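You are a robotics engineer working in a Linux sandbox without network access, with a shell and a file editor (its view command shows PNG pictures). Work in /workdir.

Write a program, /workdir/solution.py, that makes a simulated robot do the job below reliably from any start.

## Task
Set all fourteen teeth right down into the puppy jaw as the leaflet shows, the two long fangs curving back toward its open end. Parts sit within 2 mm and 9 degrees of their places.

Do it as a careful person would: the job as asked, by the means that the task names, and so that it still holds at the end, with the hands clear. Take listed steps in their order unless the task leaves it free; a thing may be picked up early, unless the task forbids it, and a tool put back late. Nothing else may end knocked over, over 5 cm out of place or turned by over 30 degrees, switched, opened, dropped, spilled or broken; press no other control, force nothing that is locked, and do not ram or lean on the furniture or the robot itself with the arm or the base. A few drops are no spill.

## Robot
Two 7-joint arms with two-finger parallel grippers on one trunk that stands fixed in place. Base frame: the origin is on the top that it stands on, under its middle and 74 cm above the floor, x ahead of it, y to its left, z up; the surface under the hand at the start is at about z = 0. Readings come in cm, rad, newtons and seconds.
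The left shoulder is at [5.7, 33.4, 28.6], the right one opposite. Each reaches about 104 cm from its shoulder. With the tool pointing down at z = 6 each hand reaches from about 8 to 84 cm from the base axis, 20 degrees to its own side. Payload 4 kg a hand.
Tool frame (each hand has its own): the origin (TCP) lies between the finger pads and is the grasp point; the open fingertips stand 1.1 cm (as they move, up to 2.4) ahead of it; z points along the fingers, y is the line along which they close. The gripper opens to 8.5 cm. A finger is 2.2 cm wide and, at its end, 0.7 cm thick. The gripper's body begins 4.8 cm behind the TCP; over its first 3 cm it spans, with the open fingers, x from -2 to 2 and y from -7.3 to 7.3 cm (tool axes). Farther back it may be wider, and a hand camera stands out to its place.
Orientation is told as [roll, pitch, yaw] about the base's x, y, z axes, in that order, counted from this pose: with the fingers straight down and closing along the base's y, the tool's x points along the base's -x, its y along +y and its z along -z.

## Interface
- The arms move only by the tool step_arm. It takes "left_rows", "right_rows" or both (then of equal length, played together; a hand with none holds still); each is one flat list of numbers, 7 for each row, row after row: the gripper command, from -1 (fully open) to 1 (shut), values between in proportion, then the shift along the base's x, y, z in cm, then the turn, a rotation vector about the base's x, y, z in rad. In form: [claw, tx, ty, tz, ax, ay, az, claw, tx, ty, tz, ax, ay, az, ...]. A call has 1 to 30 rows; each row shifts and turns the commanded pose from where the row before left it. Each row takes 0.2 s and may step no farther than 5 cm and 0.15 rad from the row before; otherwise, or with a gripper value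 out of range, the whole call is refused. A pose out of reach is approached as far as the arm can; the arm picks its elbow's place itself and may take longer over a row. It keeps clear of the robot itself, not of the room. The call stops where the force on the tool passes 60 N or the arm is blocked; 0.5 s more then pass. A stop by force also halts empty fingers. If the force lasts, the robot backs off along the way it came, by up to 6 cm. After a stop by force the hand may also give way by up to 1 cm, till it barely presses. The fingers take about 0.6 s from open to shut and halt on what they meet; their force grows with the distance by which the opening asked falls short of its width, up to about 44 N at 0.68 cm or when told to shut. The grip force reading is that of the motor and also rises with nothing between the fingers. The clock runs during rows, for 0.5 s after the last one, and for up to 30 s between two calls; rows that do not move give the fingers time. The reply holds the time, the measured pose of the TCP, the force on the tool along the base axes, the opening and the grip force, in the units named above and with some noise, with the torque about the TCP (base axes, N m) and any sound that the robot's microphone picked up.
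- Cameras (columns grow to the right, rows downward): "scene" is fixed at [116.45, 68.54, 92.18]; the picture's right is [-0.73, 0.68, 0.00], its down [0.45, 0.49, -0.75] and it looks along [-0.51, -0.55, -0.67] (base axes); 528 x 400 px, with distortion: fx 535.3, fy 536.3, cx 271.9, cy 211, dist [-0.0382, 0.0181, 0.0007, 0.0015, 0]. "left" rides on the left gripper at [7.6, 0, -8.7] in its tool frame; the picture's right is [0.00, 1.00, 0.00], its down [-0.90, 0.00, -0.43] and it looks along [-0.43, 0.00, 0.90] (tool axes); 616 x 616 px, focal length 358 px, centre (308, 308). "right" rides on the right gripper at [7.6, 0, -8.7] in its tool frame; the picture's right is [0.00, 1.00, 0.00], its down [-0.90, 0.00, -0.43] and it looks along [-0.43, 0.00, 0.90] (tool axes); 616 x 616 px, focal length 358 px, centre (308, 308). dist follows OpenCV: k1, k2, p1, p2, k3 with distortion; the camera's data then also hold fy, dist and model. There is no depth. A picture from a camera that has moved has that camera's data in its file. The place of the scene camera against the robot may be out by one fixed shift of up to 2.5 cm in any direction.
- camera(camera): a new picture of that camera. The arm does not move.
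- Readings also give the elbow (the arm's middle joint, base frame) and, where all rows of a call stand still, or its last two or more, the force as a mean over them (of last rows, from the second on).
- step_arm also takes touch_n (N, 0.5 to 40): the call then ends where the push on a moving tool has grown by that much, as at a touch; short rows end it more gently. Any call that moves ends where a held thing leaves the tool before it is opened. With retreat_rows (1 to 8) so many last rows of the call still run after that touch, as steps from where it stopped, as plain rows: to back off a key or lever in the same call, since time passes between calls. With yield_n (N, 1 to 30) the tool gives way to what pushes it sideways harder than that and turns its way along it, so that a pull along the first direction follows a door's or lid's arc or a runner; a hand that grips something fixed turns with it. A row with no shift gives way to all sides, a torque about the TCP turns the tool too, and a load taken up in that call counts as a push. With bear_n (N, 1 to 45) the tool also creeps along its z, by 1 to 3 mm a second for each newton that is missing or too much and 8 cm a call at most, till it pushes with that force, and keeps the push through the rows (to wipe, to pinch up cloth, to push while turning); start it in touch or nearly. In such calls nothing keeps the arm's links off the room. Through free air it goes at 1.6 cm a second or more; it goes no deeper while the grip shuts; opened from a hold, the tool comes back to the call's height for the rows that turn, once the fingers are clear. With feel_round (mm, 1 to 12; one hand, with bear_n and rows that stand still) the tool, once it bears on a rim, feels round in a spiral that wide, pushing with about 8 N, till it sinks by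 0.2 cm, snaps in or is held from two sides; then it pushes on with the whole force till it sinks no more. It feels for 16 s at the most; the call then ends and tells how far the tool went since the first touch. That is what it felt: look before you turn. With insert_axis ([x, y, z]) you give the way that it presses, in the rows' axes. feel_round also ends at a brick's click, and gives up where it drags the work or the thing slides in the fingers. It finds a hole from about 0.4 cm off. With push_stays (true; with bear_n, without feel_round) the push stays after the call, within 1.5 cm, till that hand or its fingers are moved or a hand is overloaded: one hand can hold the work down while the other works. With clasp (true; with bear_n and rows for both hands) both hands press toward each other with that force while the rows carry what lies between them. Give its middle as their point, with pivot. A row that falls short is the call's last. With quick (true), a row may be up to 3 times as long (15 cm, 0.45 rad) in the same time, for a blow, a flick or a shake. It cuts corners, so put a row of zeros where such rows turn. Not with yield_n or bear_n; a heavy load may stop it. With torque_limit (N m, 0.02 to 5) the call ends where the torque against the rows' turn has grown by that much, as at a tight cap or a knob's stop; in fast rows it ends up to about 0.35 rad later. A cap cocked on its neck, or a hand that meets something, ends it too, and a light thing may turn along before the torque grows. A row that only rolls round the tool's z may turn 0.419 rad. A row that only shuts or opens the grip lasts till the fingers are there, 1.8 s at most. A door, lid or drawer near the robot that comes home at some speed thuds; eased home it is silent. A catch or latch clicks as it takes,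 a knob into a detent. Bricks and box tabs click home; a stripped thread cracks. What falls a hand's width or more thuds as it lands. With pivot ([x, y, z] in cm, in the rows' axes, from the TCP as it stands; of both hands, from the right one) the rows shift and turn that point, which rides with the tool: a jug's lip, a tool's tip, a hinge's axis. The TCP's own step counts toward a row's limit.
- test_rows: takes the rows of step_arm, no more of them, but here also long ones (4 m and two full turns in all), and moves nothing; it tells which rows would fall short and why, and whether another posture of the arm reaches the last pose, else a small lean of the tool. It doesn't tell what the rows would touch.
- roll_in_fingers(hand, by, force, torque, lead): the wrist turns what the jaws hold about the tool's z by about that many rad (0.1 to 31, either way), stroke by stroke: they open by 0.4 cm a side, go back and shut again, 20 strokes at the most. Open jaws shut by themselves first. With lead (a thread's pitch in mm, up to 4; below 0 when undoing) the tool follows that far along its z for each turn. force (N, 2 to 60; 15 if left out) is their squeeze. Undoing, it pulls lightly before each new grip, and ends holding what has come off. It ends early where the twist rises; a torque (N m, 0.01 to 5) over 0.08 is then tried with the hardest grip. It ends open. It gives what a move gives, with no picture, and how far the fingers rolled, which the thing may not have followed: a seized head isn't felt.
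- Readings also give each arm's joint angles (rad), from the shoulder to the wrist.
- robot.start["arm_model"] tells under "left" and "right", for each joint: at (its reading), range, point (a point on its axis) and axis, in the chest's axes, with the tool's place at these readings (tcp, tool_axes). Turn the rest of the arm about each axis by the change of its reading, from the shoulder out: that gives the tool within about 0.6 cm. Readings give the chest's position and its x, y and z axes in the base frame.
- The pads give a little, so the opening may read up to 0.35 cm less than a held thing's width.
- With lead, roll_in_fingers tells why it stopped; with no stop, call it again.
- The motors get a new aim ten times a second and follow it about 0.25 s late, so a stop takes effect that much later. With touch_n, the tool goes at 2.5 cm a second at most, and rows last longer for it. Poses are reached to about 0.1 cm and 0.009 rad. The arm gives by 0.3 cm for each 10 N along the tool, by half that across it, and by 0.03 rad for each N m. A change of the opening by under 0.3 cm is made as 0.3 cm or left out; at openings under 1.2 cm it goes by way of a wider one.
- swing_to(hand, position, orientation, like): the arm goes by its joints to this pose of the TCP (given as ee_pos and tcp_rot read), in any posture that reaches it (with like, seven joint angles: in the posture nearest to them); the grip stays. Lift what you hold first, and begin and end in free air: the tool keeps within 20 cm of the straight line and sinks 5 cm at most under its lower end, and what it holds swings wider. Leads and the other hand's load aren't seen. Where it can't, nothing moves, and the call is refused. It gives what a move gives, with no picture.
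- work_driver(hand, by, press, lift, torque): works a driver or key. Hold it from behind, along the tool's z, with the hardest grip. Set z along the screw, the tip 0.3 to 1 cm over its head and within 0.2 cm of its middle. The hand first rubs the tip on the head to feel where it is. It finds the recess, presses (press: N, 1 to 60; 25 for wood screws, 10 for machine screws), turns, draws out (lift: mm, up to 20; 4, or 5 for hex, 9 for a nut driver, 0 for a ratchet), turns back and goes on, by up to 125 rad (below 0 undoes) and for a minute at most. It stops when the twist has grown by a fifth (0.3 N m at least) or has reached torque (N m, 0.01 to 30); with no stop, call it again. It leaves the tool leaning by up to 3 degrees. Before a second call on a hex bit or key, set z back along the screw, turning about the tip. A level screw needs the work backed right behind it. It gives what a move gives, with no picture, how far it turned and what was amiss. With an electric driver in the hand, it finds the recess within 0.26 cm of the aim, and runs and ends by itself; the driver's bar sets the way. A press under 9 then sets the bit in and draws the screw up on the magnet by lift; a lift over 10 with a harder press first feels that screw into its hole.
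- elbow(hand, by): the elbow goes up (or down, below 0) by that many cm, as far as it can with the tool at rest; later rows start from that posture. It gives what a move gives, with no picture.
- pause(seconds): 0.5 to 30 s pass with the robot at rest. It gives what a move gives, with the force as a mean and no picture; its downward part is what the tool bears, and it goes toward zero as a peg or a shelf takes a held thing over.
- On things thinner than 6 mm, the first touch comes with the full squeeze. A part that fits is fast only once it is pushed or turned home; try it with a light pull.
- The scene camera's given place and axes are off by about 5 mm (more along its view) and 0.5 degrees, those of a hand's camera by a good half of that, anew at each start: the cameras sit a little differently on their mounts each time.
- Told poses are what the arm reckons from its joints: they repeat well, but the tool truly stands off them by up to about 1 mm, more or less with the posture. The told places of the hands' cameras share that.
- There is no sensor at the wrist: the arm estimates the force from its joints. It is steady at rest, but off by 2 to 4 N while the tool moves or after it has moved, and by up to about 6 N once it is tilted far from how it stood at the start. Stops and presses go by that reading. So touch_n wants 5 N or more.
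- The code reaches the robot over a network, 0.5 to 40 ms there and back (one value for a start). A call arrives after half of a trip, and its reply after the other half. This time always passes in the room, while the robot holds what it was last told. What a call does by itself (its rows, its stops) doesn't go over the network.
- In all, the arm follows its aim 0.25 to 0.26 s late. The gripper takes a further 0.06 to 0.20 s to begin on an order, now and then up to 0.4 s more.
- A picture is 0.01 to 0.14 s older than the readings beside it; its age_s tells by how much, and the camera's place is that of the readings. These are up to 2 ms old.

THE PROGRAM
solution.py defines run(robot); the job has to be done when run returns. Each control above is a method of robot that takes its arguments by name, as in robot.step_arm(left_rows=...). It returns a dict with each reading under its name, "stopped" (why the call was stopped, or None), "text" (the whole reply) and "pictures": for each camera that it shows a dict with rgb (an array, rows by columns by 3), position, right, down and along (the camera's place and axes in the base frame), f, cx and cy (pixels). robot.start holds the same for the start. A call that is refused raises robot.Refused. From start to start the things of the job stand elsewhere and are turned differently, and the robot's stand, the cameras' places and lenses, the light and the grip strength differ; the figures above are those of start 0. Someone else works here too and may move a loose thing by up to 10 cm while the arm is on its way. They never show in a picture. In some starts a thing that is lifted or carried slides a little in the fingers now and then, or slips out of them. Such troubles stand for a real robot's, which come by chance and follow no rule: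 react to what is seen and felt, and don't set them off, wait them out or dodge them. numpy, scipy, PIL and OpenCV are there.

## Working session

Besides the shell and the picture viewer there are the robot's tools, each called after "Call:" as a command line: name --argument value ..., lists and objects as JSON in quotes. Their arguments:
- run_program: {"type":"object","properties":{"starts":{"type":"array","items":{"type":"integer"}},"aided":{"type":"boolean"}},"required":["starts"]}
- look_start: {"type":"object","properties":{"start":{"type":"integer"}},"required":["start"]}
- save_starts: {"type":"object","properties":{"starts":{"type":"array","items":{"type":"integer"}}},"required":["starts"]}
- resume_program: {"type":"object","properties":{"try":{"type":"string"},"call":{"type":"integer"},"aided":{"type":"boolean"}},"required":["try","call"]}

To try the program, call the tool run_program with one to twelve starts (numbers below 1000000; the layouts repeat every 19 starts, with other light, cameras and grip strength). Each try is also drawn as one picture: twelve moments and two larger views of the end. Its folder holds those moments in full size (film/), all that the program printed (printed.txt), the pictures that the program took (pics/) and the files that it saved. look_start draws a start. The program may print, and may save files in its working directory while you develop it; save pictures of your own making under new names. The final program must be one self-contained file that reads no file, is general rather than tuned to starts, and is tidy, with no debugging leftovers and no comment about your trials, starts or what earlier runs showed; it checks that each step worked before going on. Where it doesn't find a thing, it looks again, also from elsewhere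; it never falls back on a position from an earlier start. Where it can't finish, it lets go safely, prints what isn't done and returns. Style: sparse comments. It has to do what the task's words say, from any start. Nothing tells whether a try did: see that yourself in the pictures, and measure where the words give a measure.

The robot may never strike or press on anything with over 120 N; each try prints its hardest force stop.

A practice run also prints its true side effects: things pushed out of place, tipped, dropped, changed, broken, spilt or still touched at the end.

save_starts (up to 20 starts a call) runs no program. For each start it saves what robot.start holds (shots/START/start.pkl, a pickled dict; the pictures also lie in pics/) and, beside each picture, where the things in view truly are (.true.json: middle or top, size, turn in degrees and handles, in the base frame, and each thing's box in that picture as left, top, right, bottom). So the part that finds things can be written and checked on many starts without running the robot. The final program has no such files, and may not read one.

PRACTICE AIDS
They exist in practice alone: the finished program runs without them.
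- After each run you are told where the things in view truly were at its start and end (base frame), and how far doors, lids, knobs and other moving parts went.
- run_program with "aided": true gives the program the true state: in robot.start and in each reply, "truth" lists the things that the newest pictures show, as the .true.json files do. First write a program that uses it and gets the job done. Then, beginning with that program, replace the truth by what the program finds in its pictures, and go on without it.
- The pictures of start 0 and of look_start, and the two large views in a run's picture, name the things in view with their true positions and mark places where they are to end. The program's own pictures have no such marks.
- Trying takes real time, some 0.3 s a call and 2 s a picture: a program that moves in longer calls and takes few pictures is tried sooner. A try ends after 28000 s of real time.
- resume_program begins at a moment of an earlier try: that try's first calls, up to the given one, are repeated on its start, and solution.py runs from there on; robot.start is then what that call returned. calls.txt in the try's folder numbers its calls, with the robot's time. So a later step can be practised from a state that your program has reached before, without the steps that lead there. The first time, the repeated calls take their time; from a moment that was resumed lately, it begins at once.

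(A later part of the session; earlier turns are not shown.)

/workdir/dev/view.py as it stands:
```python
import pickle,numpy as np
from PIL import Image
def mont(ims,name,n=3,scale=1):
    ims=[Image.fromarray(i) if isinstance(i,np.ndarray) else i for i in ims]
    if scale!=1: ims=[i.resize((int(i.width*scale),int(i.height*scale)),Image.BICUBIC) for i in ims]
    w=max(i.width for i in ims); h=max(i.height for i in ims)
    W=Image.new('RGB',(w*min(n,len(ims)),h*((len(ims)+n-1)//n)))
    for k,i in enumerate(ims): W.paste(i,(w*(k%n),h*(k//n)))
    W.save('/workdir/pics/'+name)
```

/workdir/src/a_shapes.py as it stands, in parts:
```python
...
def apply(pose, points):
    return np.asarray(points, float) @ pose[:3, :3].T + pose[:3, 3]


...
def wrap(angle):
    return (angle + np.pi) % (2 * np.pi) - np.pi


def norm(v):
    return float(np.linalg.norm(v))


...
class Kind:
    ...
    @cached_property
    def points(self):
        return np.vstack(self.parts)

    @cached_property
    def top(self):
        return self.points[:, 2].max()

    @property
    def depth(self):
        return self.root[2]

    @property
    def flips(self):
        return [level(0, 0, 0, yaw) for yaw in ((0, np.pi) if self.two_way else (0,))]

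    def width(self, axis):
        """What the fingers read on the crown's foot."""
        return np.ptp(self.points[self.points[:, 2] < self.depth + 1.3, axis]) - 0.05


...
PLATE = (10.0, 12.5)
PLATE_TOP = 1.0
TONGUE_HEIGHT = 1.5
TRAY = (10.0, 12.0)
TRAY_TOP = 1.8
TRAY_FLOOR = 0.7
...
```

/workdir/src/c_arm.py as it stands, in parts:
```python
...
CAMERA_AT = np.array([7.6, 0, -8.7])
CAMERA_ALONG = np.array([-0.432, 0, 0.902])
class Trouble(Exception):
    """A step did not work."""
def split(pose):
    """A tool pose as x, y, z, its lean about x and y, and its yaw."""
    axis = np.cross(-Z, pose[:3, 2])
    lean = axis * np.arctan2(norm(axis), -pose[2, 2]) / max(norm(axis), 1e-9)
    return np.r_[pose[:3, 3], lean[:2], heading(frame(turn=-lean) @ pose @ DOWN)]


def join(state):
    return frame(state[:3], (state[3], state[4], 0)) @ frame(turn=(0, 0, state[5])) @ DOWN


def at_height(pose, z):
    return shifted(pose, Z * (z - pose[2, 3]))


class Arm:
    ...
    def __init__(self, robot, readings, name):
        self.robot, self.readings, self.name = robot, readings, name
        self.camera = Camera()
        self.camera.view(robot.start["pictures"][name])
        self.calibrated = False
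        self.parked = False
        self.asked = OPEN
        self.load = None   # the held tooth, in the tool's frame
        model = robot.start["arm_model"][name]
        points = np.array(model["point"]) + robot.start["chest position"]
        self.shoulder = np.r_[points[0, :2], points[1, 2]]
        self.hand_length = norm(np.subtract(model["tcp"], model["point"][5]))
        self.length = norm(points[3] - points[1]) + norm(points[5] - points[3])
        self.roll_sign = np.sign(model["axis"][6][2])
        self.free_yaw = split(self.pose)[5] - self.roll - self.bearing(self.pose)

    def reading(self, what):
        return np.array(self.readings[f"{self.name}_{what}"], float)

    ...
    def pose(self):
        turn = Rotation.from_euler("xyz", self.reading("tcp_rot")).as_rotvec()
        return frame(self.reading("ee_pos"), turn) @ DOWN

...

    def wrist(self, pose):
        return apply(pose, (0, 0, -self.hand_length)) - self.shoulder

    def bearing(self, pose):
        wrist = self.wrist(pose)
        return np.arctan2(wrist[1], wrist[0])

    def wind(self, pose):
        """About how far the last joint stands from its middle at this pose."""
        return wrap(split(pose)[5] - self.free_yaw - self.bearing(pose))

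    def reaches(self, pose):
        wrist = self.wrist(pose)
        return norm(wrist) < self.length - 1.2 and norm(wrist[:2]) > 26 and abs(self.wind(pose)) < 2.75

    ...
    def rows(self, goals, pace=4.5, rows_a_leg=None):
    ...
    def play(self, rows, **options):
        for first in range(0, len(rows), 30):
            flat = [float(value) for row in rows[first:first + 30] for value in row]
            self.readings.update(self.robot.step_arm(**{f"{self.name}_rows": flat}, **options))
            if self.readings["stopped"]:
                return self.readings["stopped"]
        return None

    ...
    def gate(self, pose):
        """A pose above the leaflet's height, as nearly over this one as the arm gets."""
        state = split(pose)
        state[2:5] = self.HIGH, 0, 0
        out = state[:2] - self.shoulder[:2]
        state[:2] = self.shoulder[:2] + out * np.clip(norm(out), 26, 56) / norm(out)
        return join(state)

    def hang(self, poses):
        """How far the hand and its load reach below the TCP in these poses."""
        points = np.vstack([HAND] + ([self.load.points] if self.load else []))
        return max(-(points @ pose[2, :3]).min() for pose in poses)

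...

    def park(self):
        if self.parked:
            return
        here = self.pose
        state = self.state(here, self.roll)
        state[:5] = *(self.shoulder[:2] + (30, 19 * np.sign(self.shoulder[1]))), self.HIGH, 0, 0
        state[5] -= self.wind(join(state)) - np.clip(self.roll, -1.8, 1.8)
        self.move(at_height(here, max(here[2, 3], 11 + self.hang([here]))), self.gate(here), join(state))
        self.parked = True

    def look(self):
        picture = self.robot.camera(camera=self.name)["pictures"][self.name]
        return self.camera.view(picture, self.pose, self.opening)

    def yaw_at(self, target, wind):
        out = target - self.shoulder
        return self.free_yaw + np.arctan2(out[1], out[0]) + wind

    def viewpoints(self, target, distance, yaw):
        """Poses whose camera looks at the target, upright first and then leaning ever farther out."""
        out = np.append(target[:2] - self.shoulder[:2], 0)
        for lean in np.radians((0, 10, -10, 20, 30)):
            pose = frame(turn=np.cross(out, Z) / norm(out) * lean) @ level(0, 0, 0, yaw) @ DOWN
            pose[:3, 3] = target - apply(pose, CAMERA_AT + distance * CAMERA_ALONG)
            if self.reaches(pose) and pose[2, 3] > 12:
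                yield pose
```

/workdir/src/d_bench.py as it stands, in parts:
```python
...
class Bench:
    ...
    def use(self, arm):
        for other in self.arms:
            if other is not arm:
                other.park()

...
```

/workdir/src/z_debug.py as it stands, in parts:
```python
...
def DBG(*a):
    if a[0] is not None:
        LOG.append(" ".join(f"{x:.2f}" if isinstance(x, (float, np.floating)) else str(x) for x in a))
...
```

```bash
cd /workdir && cat src/e_plan.py src/f_job.py src/z_debug.py
```

```text
# ---------------------------------------------------------------- planning

SPARE = 1.6    # opening beyond a tooth's width when the fingers go round it
LET_GO = 0.7   # and when they let go of it in the jaw
SPOTS = [(i * x, j * y) for x, y in ((3, 3.75), (3, 8), (6.2, 3.75)) for i in (-1, 1) for j in (-1, 1)]


@dataclass(eq=False)
class Grasp:
    pose: np.ndarray   # the tool in the tooth's frame
    width: float
    cost: float


@dataclass(eq=False)
class Plan:
    arm: Arm
    tooth: Tooth
    grasp: Grasp
    goal: np.ndarray        # the tooth's pose, in the jaw's frame if it goes into a socket
    socket: Socket = None


def hand_turn(axis, side, degrees):
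    return level(0, 0, 0, side + (1 - axis) * np.pi / 2) @ DOWN @ frame(turn=Y * np.radians(degrees))


def upright_grasps(tooth):
    """By the crown's foot, with the fingers clear of the gum."""
    kind = tooth.kind
    width = kind.width(kind.close_along)
    offsets = (0, 0.45, -0.45) if kind is INCISOR else (0,)
    for side, degrees, offset in product((0, np.pi), (0, 7, -7, 14, -14, 20, -20, 26, -26, 32, -32, 38, -38), offsets):
        tool = hand_turn(kind.close_along, side, degrees)
        corners = apply(tool, [(offset - 0.95, 0, 0), (offset + 0.95, 0, 0)])
        tool = shifted(tool, Z * (kind.depth + 0.28 - corners[:, 2].min()))
        yield Grasp(tool @ frame((offset, 0, -tip_ahead(width))), width, abs(degrees) / 3 + abs(offset))


def slanting_grasps(tooth):
    """By the crown of a lying tooth, at a slant that lets it be stood up."""
    kind = tooth.kind
    axis = np.argmin(abs(tooth.pose[2, :2]))
    width = kind.width(axis)
    for side, degrees, (ahead, aside) in product((0, np.pi), (45, -45, 38, -38, 52, -52),
                                                 product((0.7, 0.5, 0.3), (0, 0.35, -0.35, 0.7, -0.7))):
        tool = shifted(hand_turn(axis, side, degrees), Z * (kind.depth + 0.6))
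        yield Grasp(tool @ frame((aside, 0, ahead - tip_ahead(width))), width,
                    abs(abs(degrees) - 45) / 10 + 2 / min(ahead, 1.1 - abs(aside)))


def rough_grasps(tooth):
    """From above, across the tooth or end to end, however it lies."""
    kind = tooth.kind
    axis = tooth.pose[:3, 2]
    for quarter, degrees, along, ahead in product(range(4), (0, 15, -15, 30, -30), (0.6, 0, 1.2, -0.6), (0.6, 0.4, 0.2)):
        tool = level(0, 0, 0, np.arctan2(axis[1], axis[0]) + quarter * np.pi / 2) @ DOWN @ frame(turn=Y * np.radians(degrees))
        middle = tooth.middle if quarter % 2 else apply(tooth.pose, (0, 0, kind.depth + along))
        sides = (tooth.points - middle) @ tool[:3, 1]
        width = 2 * abs(sides).max()
        if width < OPEN - 0.7:
            tool = shifted(tool, middle) @ frame((0, 0, ahead - tip_ahead(width)))
            yield Grasp(inverse(tooth.pose) @ tool, width,
                        3 * (quarter % 2) + abs(degrees) / 10 + abs(along - 0.6) + 1 / ahead)


class Planner:
    """Chooses a tooth's way: into a socket, or first to a tray, to stand there or to lie better."""

    def __init__(self, bench):
        self.bench = bench

    def is_clear(self, tool, width, spare, teeth, least):
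        wider = min(spare, OPEN - width) / 2
        hand = apply(tool, hand_points(width, wider))
        if (hand[:, 2] - self.bench.ground(hand)).min() < 0.05:
            return False
        points = np.vstack([t.points for t in teeth if gap(t.pose, tool) < 25] + [np.zeros((0, 3))])
        boxes = hand_boxes(width, wider)
        return all(clearance(shifted(tool, Z * up), boxes, points) > least for up in (0, 0.8, 2, 4))

    def strain(self, arm, tool):
        """What speaks against a pose; infinite if it is out of reach, or if the wrist would be low over the unknown."""
        if not arm.reaches(tool) or not arm.reaches(shifted(tool, 8 * Z)) or tool[2, 2] > -0.5:
            return np.inf
        wrist = arm.wrist(tool) + arm.shoulder
        if wrist[2] < 30 and self.bench.outside(wrist) > 8:
            return np.inf
        return arm.strain(tool) + max(self.bench.outside(apply(tool, CAMERA_AT)) - 5, 0) / 4

    def open_sockets(self, kind):
        """Incisors go in side by side, so that each has a free side for the fingers."""
        sockets = [socket for socket in self.bench.empty if socket.kind is kind]
        done = [socket for socket in self.bench.filled if socket.kind is kind]
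        if kind is INCISOR and done:
            return [s for s in sockets if any(abs(s.x - d.x) < 2 for d in done)]
        return sockets

    def in_base(self, plan):
        return self.bench.jaw @ plan.goal if plan.socket else plan.goal

    def sockets(self, tooth):
        return [(socket.seat @ flip, socket) for socket in self.open_sockets(tooth.kind) for flip in tooth.kind.flips]

    def places(self, tooth, turn):
        """Poses between a tray's holes, for the tooth turned so and then about the vertical."""
        turn = frame(turn=turn_between(np.eye(4), turn))
        turn = shifted(turn, -apply(turn, (0, 0, tooth.kind.top / 2)))
        others = np.vstack([t.points for t in self.bench.loose if t is not tooth] + [np.full(3, 99.0)])
        for tray, (x, y), yaw in product(self.bench.trays, SPOTS, np.arange(12) * np.pi / 6):
            pose = tray @ level(x, y, 0, yaw) @ turn
            points = apply(pose, tooth.kind.points)
            if beyond(tray, TRAY, points).max() < -1.5 and cdist(points[::5, :2], others[::5, :2]).min() > 1.2:
                yield shifted(pose, Z * (TRAY_TOP - points[:, 2].min())), None

    def plans(self, teeth, stage, arms):
        """Plans for these teeth, the best first; stage counts the stops on the way to the socket."""
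        bench, options = self.bench, []
        for tooth in teeth:
            others = [t for t in bench.loose + bench.seated if t is not tooth]
            grasps = (rough_grasps if stage == 2 else upright_grasps if tooth.upright else slanting_grasps)(tooth)
            takes = [(grasp.cost + self.strain(arm, tooth.pose @ grasp.pose) + arm.parked, arm, grasp)
                     for grasp in grasps for arm in arms if stage or tooth.upright]
            takes = (take for take in sorted(takes, key=lambda take: take[0]) if take[0] < np.inf
                     and self.is_clear(tooth.pose @ take[2].pose, take[2].width, SPARE, others, 0.2))
            takes = list(islice(takes, 6 if stage else 80))
            if not takes:
                continue
            goals = list(self.places(tooth, tooth.pose if stage == 2 else np.eye(4))) if stage else self.sockets(tooth)
            for (cost, arm, grasp), goal in product(takes, goals):
                plan = Plan(arm, tooth, grasp, *goal)
                take, put = tooth.pose @ grasp.pose, self.in_base(plan) @ grasp.pose
                cost += self.strain(arm, put) + gap(take, put) / 20 + 0.7 * abs(arm.wind(take) - arm.wind(put))
                options += [(cost, plan, others)] * int(cost < np.inf)
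        for _, plan, others in sorted(options, key=lambda option: option[0]):
            put = self.in_base(plan) @ plan.grasp.pose
            if self.is_clear(put, plan.grasp.width, LET_GO if plan.socket else SPARE, others, 0.12):
                yield plan

    def leads_on(self, plan, stage, arms):
        """Whether the tooth can go on from where the plan leaves it."""
        if stage == 0:
            return True
        kept = self.bench.loose
        moved = Tooth(plan.tooth.kind, plan.goal, False)
        self.bench.loose = [moved if tooth is plan.tooth else tooth for tooth in kept]
        onward = next(self.plans([moved], stage - 1, arms), None)
        self.bench.loose = kept
        return onward is not None

    def choose(self, teeth, stages):
        arms = [arm for arm in self.bench.arms if arm.calibrated]
        for stage in stages:
            tested = 0
            for plan in islice(self.plans(teeth, stage, arms), 300):
                if not self.leads_on(plan, stage, arms):
                    continue
                take, put = plan.tooth.pose @ plan.grasp.pose, self.in_base(plan) @ plan.grasp.pose
                self.bench.use(plan.arm)
                way = plan.arm.route(shifted(take, 8 * Z), self.bench.floor)
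                if plan.arm.can_follow(way + [take, shifted(take, 8 * Z), shifted(put, 6 * Z), put]):
                    return plan
                tested += 1
                if tested > 25:
                    break
        return None


# ---------------------------------------------------------------- the job

PROBES = ((0, 0), (0, 0), (0.14, 0), (-0.14, 0), (0, 0.14), (0, -0.14), (0.28, 0), (-0.28, 0))


class Job:
    def __init__(self, robot):
        self.bench = Bench(robot)
        self.planner = Planner(self.bench)

    def raised(self, tool, tooth):
        """The tool's pose, straight up to where the tooth in it is free."""
        return shifted(tool, Z * max(self.bench.floor - tooth.points[:, 2].min(), 2))

    def pick(self, plan):
        bench, arm, tooth, grasp = self.bench, plan.arm, plan.tooth, plan.grasp
        arm.asked = min(grasp.width + SPARE, OPEN)
        arm.travel(self.raised(tooth.pose @ grasp.pose, tooth), bench.floor)
        view = arm.look()
        tooth = fit_tooth([view], slid_to_fit(view, tooth, 8), STANDING_PLAY)
        share = agreement(view, tooth, covered_by(view, [t for t in bench.loose + bench.seated if t is not plan.tooth]))
        DBG("  tooth", tooth.pose[:3, 3], tooth.pose[:3, 3] - plan.tooth.pose[:3, 3], np.degrees(heading(tooth.pose)), share)
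        if share is None:
            tooth = plan.tooth
        elif share < (0.72 if tooth.sunk else 0.45):
            raise Trouble(f"the {tooth.kind.name} is not where it was")
        pose = level(*tooth.pose[:3, 3], heading(tooth.pose)) if tooth.sunk else tooth.pose
        drop = tooth.points[:, 2].max() - apply(pose @ grasp.pose, HAND)[:, 2].min() + 0.5
        above = shifted(pose @ grasp.pose, Z * drop)
        arm.move(above, pace=1.0, touch_n=10)
        arm.settle(above)
        if arm.sink(drop, 8, pace=0.5) and arm.pose[2, 3] > above[2, 3] - drop + 0.6:
            raise Trouble("the fingers met something")
        held = inverse(arm.pose) @ pose
        arm.grip(0)
        DBG("  grip", arm.opening, grasp.width, arm.reading("wrist_force"))
        if arm.opening < 0.6 or plan.socket and abs(arm.opening - grasp.width) > 0.2:
            arm.grip(min(grasp.width + SPARE, OPEN))
            raise Trouble(f"the {tooth.kind.name} is not in the fingers")
        bench.loose.remove(plan.tooth)
        arm.load = Tooth(tooth.kind, held, False)
        arm.nudge(Z * 2.0, count=3)

    def check_hold(self, arm):
        if arm.opening < 0.6:
            raise Trouble(f"the {arm.load.kind.name} slipped out")

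    def see_load(self, arm, knocked=False):
        """Look how the tooth sits in the fingers now."""
        self.check_hold(arm)
        view = arm.look()
        tooth = find_held(view, Tooth(arm.load.kind, view.tool @ arm.load.pose, False), knocked)
        now = inverse(view.tool) @ tooth.pose
        DBG("  held", arm.opening, (now - arm.load.pose)[:3, 3], turn_between(arm.load.pose, now) * 57.3, agreement(view, tooth))
        TRUTH(tooth)
        arm.load.pose = now
        return view, tooth

    def let_go(self, arm, spare):
        arm.grip(min(arm.opening + spare, OPEN))
        arm.load = None
        arm.nudge(Z * 4.0, count=4)

    def hover(self, plan):
        """Over the socket, drawn back and outward so that root and rim show side by side."""
        goal = self.planner.in_base(plan)
        tool = self.raised(goal @ plan.grasp.pose, Tooth(plan.tooth.kind, goal))
        outward = np.sign(tool[:3, 1] @ (goal - self.bench.jaw)[:3, 3])
        return shifted(tool, (2.2 * outward * tool[:3, 1] - 1.2 * tool[:3, 0]) * (1, 1, 0))

    def aim(self, plan, knocked):
        """Measure the held tooth and the socket in one picture; gives the tool's pose with the tooth seated."""
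        bench, arm = self.bench, plan.arm
        for _ in range(3):
            arm.travel(self.hover(plan), bench.floor - 0.3)
            view, tooth = self.see_load(arm, knocked)
            if bench.measure_jaw(view, [tooth]):
                return self.planner.in_base(plan) @ inverse(arm.load.pose)
            bench.find_jaw(arm)
        raise Trouble("the jaw could not be measured")

    def insert(self, plan):
        bench, arm, depth = self.bench, plan.arm, plan.socket.kind.depth
        for attempt, probe in enumerate(PROBES):
            put = self.aim(plan, attempt > 0)
            if not self.planner.is_clear(put, plan.grasp.width, 0, bench.seated, -0.05):
                raise Trouble("the fingers have no room at the socket")
            mouth = shifted(put, Z * (depth + 0.4) + (put[:3, :2] @ probe) * (1, 1, 0) + MISS())
            arm.move(at_height(mouth, arm.pose[2, 3]))
            arm.move(mouth, pace=1.0, touch_n=8)
            arm.settle(mouth)
            if not arm.sink(1.2, 6, pace=0.12):
                arm.sink(depth - 0.6, 6, pace=0.3)
            arm.bear(5)
            self.check_hold(arm)
            short = arm.pose[2, 3] - put[2, 3]
            DBG("  in", arm.pose[:3, 3] - put[:3, 3], arm.reading("wrist_force"), arm.opening)
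            if -0.7 < short < depth - 0.8:
                self.let_go(arm, LET_GO)
                return
            if depth - 0.1 < short < depth + 0.8:   # on the rim: that tells how low the root hangs
                arm.load.pose = shifted(arm.load.pose, arm.pose[2, :3] * (depth - short))
            arm.nudge(Z * (depth + 1 - min(short, depth)), count=3)
        raise Trouble(f"the {plan.socket.kind.name} does not go into its socket")

    def set_down(self, arm, goal, stand):
        """Put the held tooth on a flat place, gently."""
        bench, kind = self.bench, arm.load.kind
        arm.travel(self.raised(goal @ inverse(arm.load.pose), Tooth(kind, goal)), bench.floor)
        if stand:
            self.see_load(arm)
            self.see_load(arm, knocked=True)
        above = shifted(goal @ inverse(arm.load.pose), 0.9 * Z)
        arm.move(above, pace=1.0, touch_n=8)
        arm.settle(above)
        arm.sink(1.3, 5, pace=0.1)
        self.check_hold(arm)
        DBG("  down", arm.pose[:3, 3] - above[:3, 3], arm.reading("wrist_force"))
        self.let_go(arm, SPARE)
        bench.examine(kind, apply(goal, (0, 0, kind.depth / 2)))

    def sits_right(self, views, socket):
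        bench = self.bench
        seated = dict(zip(bench.filled, bench.seated))
        tooth = seated.pop(socket)
        fit = fit_tooth(views, tooth, (0.02, 0.02, 0.5, 0.01, 0.01, 0.01))
        shares = [share for view in views if (share := agreement(view, fit, covered_by(view, seated.values())))]
        DBG("  seated", fit.pose[:3, 3] - tooth.pose[:3, 3], np.mean(shares or [0]))
        return np.mean(shares or [0]) > 0.7 and fit.pose[2, 3] - tooth.pose[2, 3] < 0.25

    def check_seat(self, arm, socket):
        """A tooth that does not sit right counts as loose again."""
        bench = self.bench
        arm.travel(at_height(arm.pose, 13.5), 0)
        view = arm.look()
        if bench.measure_jaw(view) and self.sits_right([view], socket):
            return
        bench.find_jaw(arm)
        mouth = apply(bench.jaw, socket.mouth)
        views = bench.look_round(arm, mouth + Z, 19, (-1.7, 0, 1.7))
        if not views or not self.sits_right(views, socket):
            del bench.filled[socket]
            bench.examine(socket.kind, mouth)

    def step(self, kind):
        """Bring one tooth a stage further; those that have fallen come first."""
        bench = self.bench
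        fallen = [tooth for tooth in bench.loose if not tooth.upright]
        teeth = [tooth for tooth in bench.loose if tooth.kind is kind and tooth.upright]
        plan = self.planner.choose(fallen, (1, 2)) or self.planner.choose(teeth, (0, 1))
        if plan is None:
            raise Trouble(f"no {kind.name} within reach")
        DBG(plan.tooth.kind.name, plan.arm.name, plan.socket and plan.socket.x, split(plan.tooth.pose @ plan.grasp.pose), split(self.planner.in_base(plan) @ plan.grasp.pose), plan.arm.readings["t"])
        self.pick(plan)
        DROP(self, plan)
        if plan.socket:
            self.insert(plan)
            bench.filled[plan.socket] = inverse(plan.socket.seat) @ plan.goal
            self.check_seat(plan.arm, plan.socket)
        else:
            self.set_down(plan.arm, plan.goal, stand=plan.goal[2, 2] > 0.9)

    def free_hands(self):
        """Stand a held tooth on a tray, and lift the hands."""
        bench = self.bench
        for arm in bench.arms:
            if not arm.parked:
                arm.nudge(Z * np.clip(15 - arm.pose[2, 3], 0, 12), count=5)
            if arm.load and arm.opening > 0.6:
                tooth = Tooth(arm.load.kind, arm.pose @ arm.load.pose, False)
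                places = [goal for goal, _ in self.planner.places(tooth, np.eye(4) if tooth.upright else tooth.pose)]
                for goal in sorted(places, key=lambda goal: self.planner.strain(arm, goal @ inverse(arm.load.pose))):
                    if self.planner.is_clear(goal @ inverse(arm.load.pose), arm.opening, SPARE, bench.loose, 0.2):
                        self.set_down(arm, goal, tooth.upright)
                        break
            elif arm.load:
                arm.load = None
                bench.search([arm.pose[:3, 3]])
            if not arm.load:
                arm.asked = OPEN

    def work(self):
        bench = self.bench
        unsure = True
        for kind in KINDS:
            setbacks = 0
            for _ in range(40):
                if setbacks > 6 or not self.planner.open_sockets(kind):
                    break
                try:
                    if unsure:
                        self.free_hands()
                        bench.take_stock()
                    unsure = False
                    self.step(kind)
                except Trouble as trouble:
                    DBG("TROUBLE", trouble)
                    unsure = True
                    setbacks += 1

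    def finish(self):
        try:
            self.free_hands()
            self.bench.use(None)
        except Trouble as trouble:
            print(f"Could not clear the hands: {trouble}.")
        for socket in self.bench.empty:
            print(f"Not done: the {socket.kind.name} at ({socket.x}, {socket.y}) cm of the jaw.")


def run(robot):
    job = Job(robot)
    job.work()
    job.finish()


np.set_printoptions(precision=2, suppress=True, linewidth=200, legacy="1.25")
LOG = []
TRACE = []
def DBG(*a):
    if a[0] is not None:
        LOG.append(" ".join(f"{x:.2f}" if isinstance(x, (float, np.floating)) else str(x) for x in a))
LAST = {}
INJECT = 0
def MISS():
    LAST["n"] = LAST.get("n", 0) + 1
    return INJECT * np.array([np.cos(LAST["n"] * 2.4), np.sin(LAST["n"] * 2.4), 0])
def TRUTH(tooth):
    ts = [t for t in LAST.get("truth") or [] if "tooth" in t["name"]]
    if ts:
        p = tooth.points; c = (p.max(0) + p.min(0)) / 2
        t = min(ts, key=lambda t: norm(np.array(t.get("centre", t.get("middle"))) - c))
        LOG.append(f"     truth-est {np.array(t.get('centre', t.get('middle'))) - c}")
DROPS = 0.3
def DROP(job, plan):
    LAST["picks"] = LAST.get("picks", 0) + bool(plan.socket)
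    rng = LAST.setdefault("rng", np.random.default_rng(int(abs(job.bench.jaw[0, 3]) * 1e4)))
    if plan.socket and rng.random() < DROPS:
        arm = plan.arm
        a, b = at_height(arm.pose, 13), job.hover(plan)
        t = rng.uniform(0, 1.1)
        arm.move(a)
        mid = join(arm.state(a) + (arm.state(b) - arm.state(a)) * t)
        rows = arm.rows([mid])
        rows[-2:] = [[0.3] + r[1:] for r in rows[-2:]]
        arm.play(rows + [[0.3, 0, 0, 0, 0, 0, 0]] * 3); arm.grip(0)
        DBG("DROPPED", plan.tooth.kind.name, arm.pose[:3, 3])
        raise Trouble("dropped for a test")
_run = run
def run(robot):
    import pickle, traceback
    views, truths = [], []
    class Spy:
        def __getattr__(self, name):
            f = getattr(robot, name)
            if name != "camera":
                return f
            def camera(**kw):
                r = f(**kw); LAST["truth"] = r.get("truth"); return r
            return camera
    cv = Camera.view
    def view(self, picture, tool=None, opening=OPEN):
        v = cv(self, picture, tool, opening)
        views.append(dict(picture=picture, gains=self.TABLE / np.median(self.tints[:9], axis=0), mount=self.mount, tool=tool, opening=opening))
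        truths.append(LAST.get('truth'))
        LOG.append(f"[view {len(views) - 1}]")
        return v
    Camera.view = view
    play = Arm.play
    def logged(self, rows, **options):
        r = play(self, rows, **options)
        TRACE.append(f"{len(LOG)} t={self.readings['t']:.1f} {self.name} n={len(rows)} {options or ''} {split(self.pose)} F={self.reading('wrist_force')} w={self.opening:.2f} el={self.reading('elbow')} {r or ''}")
        if r and not options or 'sound' in self.readings['text'].lower() or 'heard' in self.readings['text'].lower():
            LOG.append('!! ' + str(r) + ' | ' + ' '.join(l for l in self.readings['text'].splitlines() if 'sound' in l.lower() or 'heard' in l.lower()))
        return r
    Arm.play = logged
    try:
        _run(Spy())
    except Exception:
        LOG.append(traceback.format_exc()); print(traceback.format_exc()[-600:])
    finally:
        Camera.view = cv
        Arm.play = play
        open('trace.txt', 'w').write('\n'.join(TRACE) + '\n')
        open("log.txt", "w").write("\n".join(LOG).replace("]\n  ", "]  ") + "\n")
        pickle.dump(views, open("views.pkl", "wb")); pickle.dump(truths, open("truths.pkl", "wb"))
```

```bash
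cd /workdir && ls runs | tail -5; ls runs/012_start0; cat dev/lg.sh; cat dev/ld.py; cat dev/tab.py; dev/lg.sh 012_start0 | sed -n 1,400p | cut -c1-200 | tail -60; tail -8 runs/012_start0/trace.txt | cut -c1-220
```

```text
011_start6
011_start7
011_start8
011_start9
012_start0
calls.txt
film
film.png
log.txt
pics
printed.txt
solution.py
trace.txt
truths.pkl
views.pkl
#!/bin/bash
# compact log: lg.sh RUNDIR
sed -e 's/\[view \([0-9]*\)\]/v\1/g' -e 's/  */ /g' /workdir/runs/$1/log.txt | grep -v "^tray\|^v[0-9]*$"
import pickle, sys, numpy as np, cv2
sys.path.insert(0,'/workdir'); sys.path.insert(0,'/workdir/dev')
import solution as S
from solution import *
from view import mont
def views(run):
    import glob
    d=glob.glob(f'/workdir/runs/{run}_*')[0] if not str(run).startswith('/') else run
    return pickle.load(open(d+'/views.pkl','rb'))
def V(d): return View(**d)
def crop(view, centre, half=60, zoom=4, dots=(), gain=1.0):
    x,y=np.round(centre).astype(int)
    im=np.clip(view.rgb*gain,0,255).astype(np.uint8)
    im=cv2.copyMakeBorder(im,200,200,200,200,cv2.BORDER_CONSTANT)
    c=im[y+200-half:y+200+half,x+200-half:x+200+half]
    c=cv2.resize(c,None,fx=zoom,fy=zoom,interpolation=cv2.INTER_CUBIC)
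    for pts,col in dots:
        for p in pts:
            q=((np.array(p)-(x-half,y-half))+0.5)*zoom-0.5
            cv2.circle(c,(int(round(q[0])),int(round(q[1]))),1,col,-1)
    return c
import re,sys,glob
for d in sys.argv[1:]:
  for d in sorted(glob.glob(f'/workdir/runs/{d}')):
    print('==',d[14:])
    t=open(d+'/log.txt').read()
    for blk in re.split(r'\n(?=(?:large|medium|small|incisor|fang)[a-z ]* (?:left|right))',t)[1:]:
        f=lambda p:' '.join(re.sub(r'\s+',' ',m) for m in re.findall(p,blk))
        nums=lambda p:[float(x) for x in re.findall(r'-?\d+\.?\d*',f(p))]
        h=nums(r'held \S+ (\[.*?\] \[.*?\] \S+)'); i=nums(r' in (\[.*?\])'); se=nums(r'seated \[.*?(\S+ *\] \S+)')
        ok=len(h)==7 and max(map(abs,h[:3]))<0.15 and max(map(abs,h[3:6]))<2.5 and h[6]>0.6 and len(i)==3 and abs(i[2])<0.25 and len(se)==2 and abs(se[0])<0.2 and se[1]>0.72 and 'TROUBLE' not in blk and '!!' not in blk
        if not ok: print(blk.split()[0][:3],f(r'view (\d+)'),f(r'held (\S+ \[.*?\] \[.*?\] \S+)'),'T',f(r'truth-est (\[.*?\])'),'in',f(r' in (\[.*?\])'),'seat',f(r'seated \[.*?(\S+ *\] \S+)'),f('(!!.*)'),f('(TROUBLE.*)'))
    print(len(re.findall('\ntray|  tray',t)),'tray',t.count('seated'),'seated',open(d+'/printed.txt').read()[-300:].strip())
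 grip 1.36 1.33 [2.1 0.3 0.6]
v181 held 1.36 [-0.01 0. 0.07] [-0.42 -0.02 0.01] 0.82
 truth-est [ 0.02 -0.09 0.03] jaw 11 of 8 + 3 [48.75 6.36 4.38] 85.15
 in [ 0.01 -0.04 -0.05] [-0.4 0.4 4.5] 1.36
v182 jaw 14 of 10 + 4 [48.75 6.35 4.38] 85.16
 seated [-0. -0.01 0.01] 0.78
incisor left 3.90 [56.7 25.36 4.99 0. 0. 1.64] [58.25 9.46 7.07 0. -0. 1.49] 1324.60
v183 tooth [56.67 25.34 0.71] [-0.03 -0.02 0. ] 94.03 0.97
 grip 1.19 1.20 [ 0.8 -0.1 0.6]
v184 held 1.19 [-0.08 -0.04 0.13] [-0.07 -0.5 0.15] 0.78
 truth-est [-0.09 -0.11 0.14] jaw 11 of 9 + 2 [48.77 6.33 4.37] 85.15
 in [ 0.03 0.04 -0.11] [ 0.6 -0.1 4.6] 1.19
v185 jaw 11 of 7 + 4 [48.78 6.33 4.39] 85.13
 seated [ 0.01 0.01 -0.03] 0.88
incisor left 2.34 [48.87 30.43 4.97 0. 0. 1.64] [58.66 7.39 7.07 0. 0. 1.49] 1358.50
v186 tooth [48.83 30.89 0.7 ] [-0.01 0.01 0. ] 93.83 0.98
 grip 1.19 1.20 [ 1.8 -0.4 1. ]
v187 held 1.19 [-0.13 -0.01 0.15] [-0.5 -1.17 0.05] 0.80
 truth-est [-0.09 -0.17 0.13] jaw 11 of 8 + 3 [48.77 6.34 4.38] 85.11
 in [ 0.03 0.03 -0.12] [-0.4 0.8 4.3] 1.19
v188 jaw 11 of 6 + 5 [48.76 6.32 4.39] 85.11
 seated [ 0.01 0. -0.02] 0.85
incisor left 0.78 [ 38.23 -13.51 4.96 0. 0. 1.62] [58.76 5.79 7.07 0. 0. 1.49] 1388.70
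v189 tooth [ 38.19 -13.02 0.68] [-0.01 0.04 0. ] 92.63 0.90
 grip 1.19 1.20 [0.4 0.2 1. ]
v190 held 1.19 [-0.08 -0.04 0.17] [-1.2 -0.33 0.26] 0.83
 truth-est [-0.05 -0.22 0.18] jaw 11 of 7 + 4 [48.78 6.34 4.41] 85.10
 in [ 0.05 0.06 -0.21] [-1.6 -0.1 5.4] 1.19
v191 jaw 11 of 5 + 6 [48.77 6.33 4.42] 85.12
 seated [ 0.02 -0. -0.07] 0.79
incisor left -0.78 [41. 35.95 4.98 -0. 0. 1.64] [58.63 4.26 7.1 0. 0. 1.49] 1421.30
v192 tooth [40.94 36.42 0.7 ] [-0.02 0.03 0. ] 93.63 0.95
 grip 1.19 1.20 [ 0. -2.5 1.9]
DROPPED incisor [57.37 10.7 13.01]
TROUBLE dropped for a test
v193 suspect medium cheek tooth [55.45 17.17 0.6 ]
v195 suspect medium cheek tooth [37.38 -5.54 0.6 ]
v197 suspect incisor [56.11 14.08 1.6 ]
v200 suspect incisor [56.95 14.59 1.6 ] suspect medium cheek tooth [55.13 17.43 0.6 ]
v202 jaw 12 of 6 + 6 [48.76 6.33 4.38] 85.16
v207 suspect incisor [56.75 13.92 1.6 ]
v209 suspect medium cheek tooth [55.79 17.21 0.6 ]
v211 suspect medium cheek tooth [37.57 -6.17 0.6 ]
v214 suspect incisor [56.39 13.8 1.6 ] suspect medium cheek tooth [55.59 16.88 0.6 ]
v215 suspect medium cheek tooth [37.57 -5.5 0.6 ]
right hand would fall short: row 6, 7, 8, 9 (row 6: joint 1 at its end (1 is at the shoulder); short by 4.6 cm and 0.681 rad; another posture of the arm reaches the last pose)
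v216 suspect medium cheek tooth [55.84 17.9 0.6 ] suspect medium cheek tooth [37.56 -5.31 0.6 ]
TROUBLE the right arm did not get there: out of reach
TROUBLE the right arm did not get there: out of reach
TROUBLE the right arm did not get there: out of reach
TROUBLE the right arm did not get there: out of reach
TROUBLE the right arm did not get there: out of reach
TROUBLE the right arm did not get there: out of reach
TROUBLE the right arm did not get there: out of reach
TROUBLE the right arm did not get there: out of reach
TROUBLE the right arm did not get there: out of reach
TROUBLE the right arm did not get there: out of reach
TROUBLE the right arm did not get there: out of reach
TROUBLE the right arm did not get there: out of reach
TROUBLE the right arm did not get there: out of reach
576 t=1629.7 right n=5  [48.92 -2.97 31.15  0.07 -0.06  1.87] F=[-1.3  3.  -1. ] w=8.50 el=[ 37.98 -34.51  55.9 ] 
576 t=1631.0 right n=20  [48.99 -3.03 31.25  0.07 -0.06  1.86] F=[-1.4  3.4 -0.8] w=8.50 el=[ 37.9  -34.61  56.01] 
577 t=1632.5 right n=5  [48.99 -3.02 31.24  0.07 -0.06  1.86] F=[-1.4  3.4 -0.8] w=8.50 el=[ 37.9  -34.61  56.01] 
577 t=1633.9 right n=20  [48.97 -3.02 31.37  0.07 -0.06  1.86] F=[-1.9  3.4 -0.4] w=8.50 el=[ 37.89 -34.51  55.99] 
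578 t=1635.4 right n=5  [48.97 -3.02 31.37  0.07 -0.06  1.86] F=[-1.8  3.4 -0.4] w=8.50 el=[ 37.89 -34.51  55.99] 
578 t=1636.7 right n=20  [49.08 -3.08 31.48  0.07 -0.06  1.86] F=[-1.5  3.5 -0.6] w=8.50 el=[ 37.91 -34.61  55.99] 
579 t=1638.3 right n=5  [49.07 -3.08 31.47  0.07 -0.06  1.86] F=[-1.4  3.5 -0.8] w=8.50 el=[ 37.91 -34.61  55.99] 
579 t=1639.6 right n=20  [49.07 -3.12 31.61  0.07 -0.06  1.86] F=[-1.7  3.2 -0.5] w=8.50 el=[ 37.79 -34.5   56.1 ] 
```

```bash
cd /workdir && grep -n "right" runs/012_start0/trace.txt | tail -42 | head -22 | cut -c1-220; tail -30 runs/012_start0/calls.txt | cut -c1-200 | head -5; python3 - <<'E'
import pickle
s=pickle.load(open('shots/0/start.pkl','rb'))
m=s['arm_model']['right']
for k in m: print(k, m[k])
print(s['arm_model']['left']['range'])
E
```

```text
452:528 t=1458.7 right n=8  [39.06 -3.35 13.68 -0.    0.   -2.21] F=[-2.3  2.7 -1.8] w=8.50 el=[ 14.4  -10.21  62.9 ] 
453:529 t=1464.2 right n=23  [ 35.99 -52.01  34.94  -0.    -0.01  -2.82] F=[-1.4  1.8 -0.3] w=8.50 el=[ 14.9  -28.81  69.5 ] 
457:532 t=1484.6 right n=24  [55.97 14.71 14.77  0.11 -0.13 -2.18] F=[-0.3  0.1  0.2] w=8.50 el=[23.5  -1.11 49.7 ] 
458:533 t=1490.6 right n=27  [ 36.04 -52.06  35.04   0.    -0.    -2.9 ] F=[-2.7  1.7 -1.2] w=8.50 el=[ 15.51 -28.39  69.31] 
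465:542 t=1523.0 right n=16  [ 51.24 -22.67  19.03   0.    -0.     2.41] F=[-1.8  2.1 -0.1] w=8.50 el=[25.01 -6.   54.69] 
466:543 t=1526.4 right n=14  [ 50.93 -15.71  18.92  -0.     0.    -2.31] F=[-0.5  2.5 -0.1] w=8.50 el=[21.79 -9.79 60.02] 
467:547 t=1529.3 right n=9  [50.76 12.69 23.03 -0.    0.   -1.88] F=[-2.   0.1  1.2] w=8.50 el=[23.39 -2.5  51.81] 
468:549 t=1534.9 right n=25  [ 35.93 -51.95  35.03   0.    -0.01  -2.73] F=[-1.1  2.6  0.1] w=8.50 el=[ 15.01 -28.68  69.51] 
471:550 t=1550.3 right n=23  [56.67 14.56 14.85  0.11 -0.12 -2.19] F=[-0.9  1.4 -0.6] w=8.50 el=[23.81 -0.49 48.59] 
472:552 t=1556.3 right n=26  [ 35.9  -51.99  35.04   0.    -0.    -2.89] F=[-0.9  0.1 -1.5] w=8.50 el=[ 15.39 -28.4   69.41] 
475:553 t=1571.2 right n=24  [55.67 17.85 13.87  0.12 -0.12 -2.14] F=[-1.   1.4  0.3] w=8.50 el=[23.69  0.39 47.11] 
476:555 t=1573.8 right n=9  [39.23 -3.93 13.66  0.01  0.   -2.23] F=[-2.   1.7 -0.9] w=8.50 el=[11.6  -5.11 59.59] 
477:556 t=1579.0 right n=23  [ 36.01 -52.08  34.93  -0.    -0.    -2.6 ] F=[-3.   2.3 -1.4] w=8.50 el=[  7.59 -39.21  70.2 ] 
481:560 t=1595.5 right n=17  [ 50.56 -13.85  23.13   0.    -0.    -2.29] F=[-1.7  0.8 -0.8] w=8.50 el=[ 30.89 -36.99  62.3 ] 
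482:563 t=1600.0 right n=19  [48.29 -2.29 22.25  0.12 -0.13  1.89] F=[-1.1  0.3 -0.3] w=8.50 el=[ 32.2  -33.59  61.61] 
483:566 t=1602.2 right n=22  [48.31 -2.38 28.73  0.06 -0.07  1.89] F=[-2.1  2.  -2.1] w=8.50 el=[ 38.8  -34.51  55.01] 
484:567 t=1603.7 right n=5  [48.31 -2.38 28.7   0.06 -0.06  1.89] F=[-2.1  1.9 -2. ] w=8.50 el=[ 38.8  -34.51  55.01] 
485:567 t=1605.0 right n=21  [48.38 -2.45 29.01  0.06 -0.06  1.89] F=[-1.7  1.8 -2.1] w=8.50 el=[ 38.7  -34.5   55.09] 
486:568 t=1606.6 right n=5  [48.38 -2.46 29.    0.06 -0.06  1.89] F=[-1.6  1.7 -2. ] w=8.50 el=[ 38.7  -34.5   55.09] 
487:568 t=1607.9 right n=21  [48.44 -2.54 29.42  0.06 -0.06  1.89] F=[-1.7  1.9 -0.6] w=8.50 el=[ 39.   -34.61  54.7 ] 
488:569 t=1609.4 right n=5  [48.44 -2.54 29.41  0.06 -0.07  1.89] F=[-1.7  1.8 -0.6] w=8.50 el=[ 38.99 -34.51  54.7 ] 
489:569 t=1610.8 right n=21  [48.53 -2.59 29.84  0.06 -0.07  1.88] F=[-2.7  2.3 -0.5] w=8.50 el=[ 38.81 -34.51  54.91] 
890 1595.6 s test_rows
891 1600.0 s step_arm
892 1600.0 s camera
893 1602.2 s step_arm
894 1603.7 s step_arm
at [-0.04468, 0.33824, -0.68382, 1.53065, 0.21904, 1.34687, 2.48552]
range [[-3.05433, 3.05433], [-2.19911, 2.19911], [-3.05433, 3.05433], [0.03491, 2.53073], [-3.05433, 3.05433], [-2.04204, 2.04204], [-3.05433, 3.05433]]
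point [[6.0, -33.0, -12.83], [5.98, -33.54, 0.0], [12.92, -34.49, 19.85], [19.54, -34.29, 39.83], [35.26, -21.33, 35.4], [43.42, -14.99, 33.08], [43.48, -14.98, 16.33]]
axis [[0.0, 0.0, 1.0], [0.0447, 0.999, 0.0], [-0.3315, 0.0148, -0.9434], [-0.5606, 0.8011, 0.2096], [-0.7715, -0.5973, 0.2191], [-0.6126, 0.7904, -0.0025], [-0.0039, 0.0001, 1.0]]
slides [False, False, False, False, False, False, False]
tcp [43.53, -14.98, 2.13]
tool_axes [[-1.0, -0.0033, -0.0039], [-0.0033, 1.0, -0.0001], [0.0039, -0.0001, -1.0]]
[[-3.05433, 3.05433], [-2.19911, 2.19911], [-3.05433, 3.05433], [0.03491, 2.53073], [-3.05433, 3.05433], [-2.04204, 2.04204], [-3.05433, 3.05433]]
```

```bash
cd /workdir && cat > solution.py <<'E'
import numpy as np
def run(robot):
    s = robot.start
    print([k for k in s])
    print(s["right_joint angles"], s["right_ee_pos"], s["right_tcp_rot"], s["left_joint angles"])
    home = [-0.045, 0.339, -0.684, 1.531, 0.22, 1.347, 2.485]
    try:
        r = robot.swing_to(hand="right", position=[44, -57, 35], orientation=[0, 0, -0.8], like=home)
        print(r["text"])
        r = robot.swing_to(hand="right", position=[44, -57, 35], orientation=[0, 0, -0.8], like=home)
        print(r["right_joint angles"], r["t"])
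        r = robot.step_arm(right_rows=[-1, 0, 0, 1, 0, 0, 0])
        print(r["right_ee_pos"], r["right_tcp_rot"])
    except robot.Refused as e:
        print("refused", e)
E
```

```text
(no output)
```

Call:
resume_program --try "012_start0" --call 893 --aided true

```text
start 0: the program ran to its end; ended at 1620 s after 3 calls; force stops 0; side effects: none; picture: runs/013_start0/film.png
truly, at the start (base frame, cm): puppy jaw middle [48.8, 6.3, 2.2], turned 85.0 degrees; incisor tooth middle [46.1, -24.8, 2.6], turned 92.0 degrees; incisor tooth middle [38.1, -13.1, 2.6], turned 92.0 degrees; incisor tooth middle [53.3, -18.5, 2.6], turned 92.0 degrees; canine tooth middle [38.2, -19.1, 4.1], turned 92.0 degrees; small cheek tooth middle [53.6, -24.5, 2.6], turned 92.0 degrees; medium cheek tooth middle [45.6, -12.8, 2.8], turned 92.0 degrees; large cheek tooth middle [45.8, -18.8, 2.9], turned 92.0 degrees; incisor tooth middle [56.7, 25.3, 2.6], turned 93.0 degrees; incisor tooth middle [48.8, 30.8, 2.6], turned 93.0 degrees; incisor tooth middle [41.0, 36.4, 2.6], turned 93.0 degrees; canine tooth middle [55.8, 37.3, 4.1], turned 93.0 degrees; small cheek tooth middle [41.7, 24.4, 2.6], turned 93.0 degrees; medium cheek tooth middle [56.3, 31.3, 2.8], turned 93.0 degrees; large cheek tooth middle [48.4, 36.8, 2.9], turned 93.0 degrees; puppy jaw parts tray middle [45.8, -18.8, 0.8], turned 92.0 degrees
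truly, at the end (base frame, cm): puppy jaw middle [48.8, 6.3, 2.2], turned 85.0 degrees; incisor tooth middle [46.1, -24.8, 2.6], turned 92.0 degrees; incisor tooth middle [58.8, 6.1, 4.7], turned 85.0 degrees; incisor tooth middle [53.3, -18.5, 2.6], turned 92.0 degrees; canine tooth middle [38.2, -19.1, 4.1], turned 92.0 degrees; small cheek tooth middle [50.4, 0.6, 4.7], turned 85.0 degrees; medium cheek tooth middle [38.1, -6.7, 0.8], turned -61.0 degrees; large cheek tooth middle [41.3, 0.1, 5.0], turned 86.0 degrees; incisor tooth middle [58.2, 9.3, 4.7], turned 85.0 degrees; incisor tooth middle [58.7, 7.7, 4.7], turned 85.0 degrees; incisor tooth middle [57.7, 14.0, 2.1], turned 96.0 degrees; canine tooth middle [55.8, 37.3, 4.1], turned 93.0 degrees; small cheek tooth middle [51.3, 11.5, 4.7], turned 85.0 degrees; medium cheek tooth middle [56.9, 17.8, 0.8], turned 28.0 degrees; large cheek tooth middle [42.6, 13.6, 5.0], turned 85.0 degrees; teal t-shirt middle [46.6, -54.6, 4.6], its own corners (two of the hem, then the upper outer ends) [[50.9, -44.8, 0.2], [49.0, -48.0, 0.1], [42.6, -45.0, 3.0], [44.1, -45.0, 0.4]], the middle of its top edge [44.5, -60.5, 7.9], 13% lying open
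['stopped', 'text', 't', 'left_ee_pos', 'left_tcp_rot', 'left_wrist_force', 'left_wrist_torque', 'left_gripper_width', 'left_grip_force', 'left_joint angles', 'left_elbow', 'right_ee_pos', 'right_tcp_rot', 'right_wrist_force', 'right_wrist_torque', 'right_gripper_width', 'right_grip_force', 'right_joint angles', 'right_elbow', 'right hand out of reach, approached as far as the arm can', "right joints allow a turn about the tool's z of", 'chest position', 'chest axes', 'truth', 'pictures', 'arm_model']
[3.06, -0.908, 1.576, 1.353, 0.965, 1.621, -2.56] [48.31, -2.39, 28.73] [-0.082, -0.04, 1.89] [-0.269, 0.096, 0.337, 1.621, -0.033, 1.428, 0.222]
t: 1618.4
left_ee_pos: [35.93, 51.89, 35.03]
left_tcp_rot: [0.0, 0.002, -2.756]
left_wrist_force: [2.0, -0.4, 0.2]
left_wrist_torque: [0.12, 0.45, -0.07]
left_gripper_width: 8.5
left_grip_force: 0.1
left_joint angles: [-0.269, 0.096, 0.337, 1.621, -0.033, 1.428, 0.222]
left_elbow: [9.89, 34.7, 70.42]
right_ee_pos: [43.99, -56.99, 35.02]
right_tcp_rot: [0.0, -0.002, -0.801]
right_wrist_force: [-1.0, 1.0, -0.4]
right_wrist_torque: [-0.26, -0.1, -0.08]
right_gripper_width: 8.5
right_grip_force: 0.1
right_joint angles: [-0.705, 0.339, -0.206, 1.316, 0.068, 1.492, 2.845]
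right_elbow: [16.18, -42.4, 68.3]
chest position: [-0.01, -0.01, 28.6]
chest axes: [[1.0, 0.0, 0.0], [0.0, 1.0, 0.0], [0.0, 0.0, 1.0]]
[-0.705, 0.339, -0.206, 1.316, 0.068, 1.492, 2.845] 1619.1
[43.99, -57.01, 36.04] [0.0, -0.003, -0.801]
```

```bash
cd /workdir && python3 - <<'E'
import re
def sub(f, a, b, n=1):
    t=open(f).read()
    assert t.count(a)>=1, (f,a)
    open(f,'w').write(t.replace(a,b) if n==0 else t.replace(a,b,n))
sub('src/a_shapes.py','PLATE_TOP = 1.0\nTONGUE_HEIGHT = 1.5','PLATE_TOP = 1.4\nTONGUE_HEIGHT = 1.4')
sub('src/a_shapes.py','TRAY_TOP = 1.8','TRAY_TOP = 1.6')
sub('src/c_arm.py','''        self.free_yaw = split(self.pose)[5] - self.roll - self.bearing(self.pose)
''','''        self.free_yaw = split(self.pose)[5] - self.roll - self.bearing(self.pose)
        self.first_posture = self.reading("joint angles")
''')
sub('src/c_arm.py','''    def wrist(self, pose):''','''    @property
    def twisted(self):
        """Whether the shoulder or the forearm has wound itself up toward its end."""
        return abs(self.reading("joint angles")[:5:2]).max() > 2.2

    def wrist(self, pose):''')
sub('src/c_arm.py','np.clip(norm(out), 26, 56)','np.clip(norm(out), 40, 56)')
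t=open('src/c_arm.py').read()
i=t.index('    def park(self):'); j=t.index('    def look(self):')
t=t[:i]+'''    def park(self):
        if self.parked:
            return
        here = self.pose
        state = self.state(here, self.roll)
        state[:5] = *(self.shoulder[:2] + (38, 22 * np.sign(self.shoulder[1]))), self.HIGH, 0, 0
        state[5] -= self.wind(join(state)) - np.clip(self.roll, -1.8, 1.8)
        self.play(self.rows([at_height(here, max(here[2, 3], 11 + self.hang([here]))), self.gate(here), join(state)]))
        if self.pose[2, 3] > 20 and (self.twisted or norm(self.pose[:3, 3] - state[:3]) > 1):
            self.readings.update(self.robot.swing_to(
                hand=self.name, position=state[:3].tolist(), orientation=[0, 0, float(wrap(state[5]))],
                like=[*self.first_posture[:6].tolist(), float(self.reading("joint angles")[6])]))
            DBG("swung", self.name, self.reading("joint angles"))
        if norm(self.pose[:3, 3] - state[:3]) > 1:
            raise Trouble(f"the {self.name} arm did not get out of the way")
        self.parked = True

'''+t[j:]
t=t.replace('''            pose[:3, 3] = target - apply(pose, CAMERA_AT + distance * CAMERA_ALONG)
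            if self.reaches(pose) and pose[2, 3] > 12:
''','''            along = apply(pose, CAMERA_ALONG)
            pose[:3, 3] = target - apply(pose, CAMERA_AT) - distance * along
            pose[:3, 3] += along * max(13.0 - pose[2, 3], 0) / along[2]
            if self.reaches(pose):
''')
open('src/c_arm.py','w').write(t)
sub('src/d_bench.py','''            if other is not arm:
                other.park()''','''            if other is not arm or arm.twisted:
                other.park()''')
sub('src/z_debug.py',"el={self.reading('elbow')}","q={self.reading('joint angles')}")
E
./mk.sh && echo ok
```

```text
ok
```

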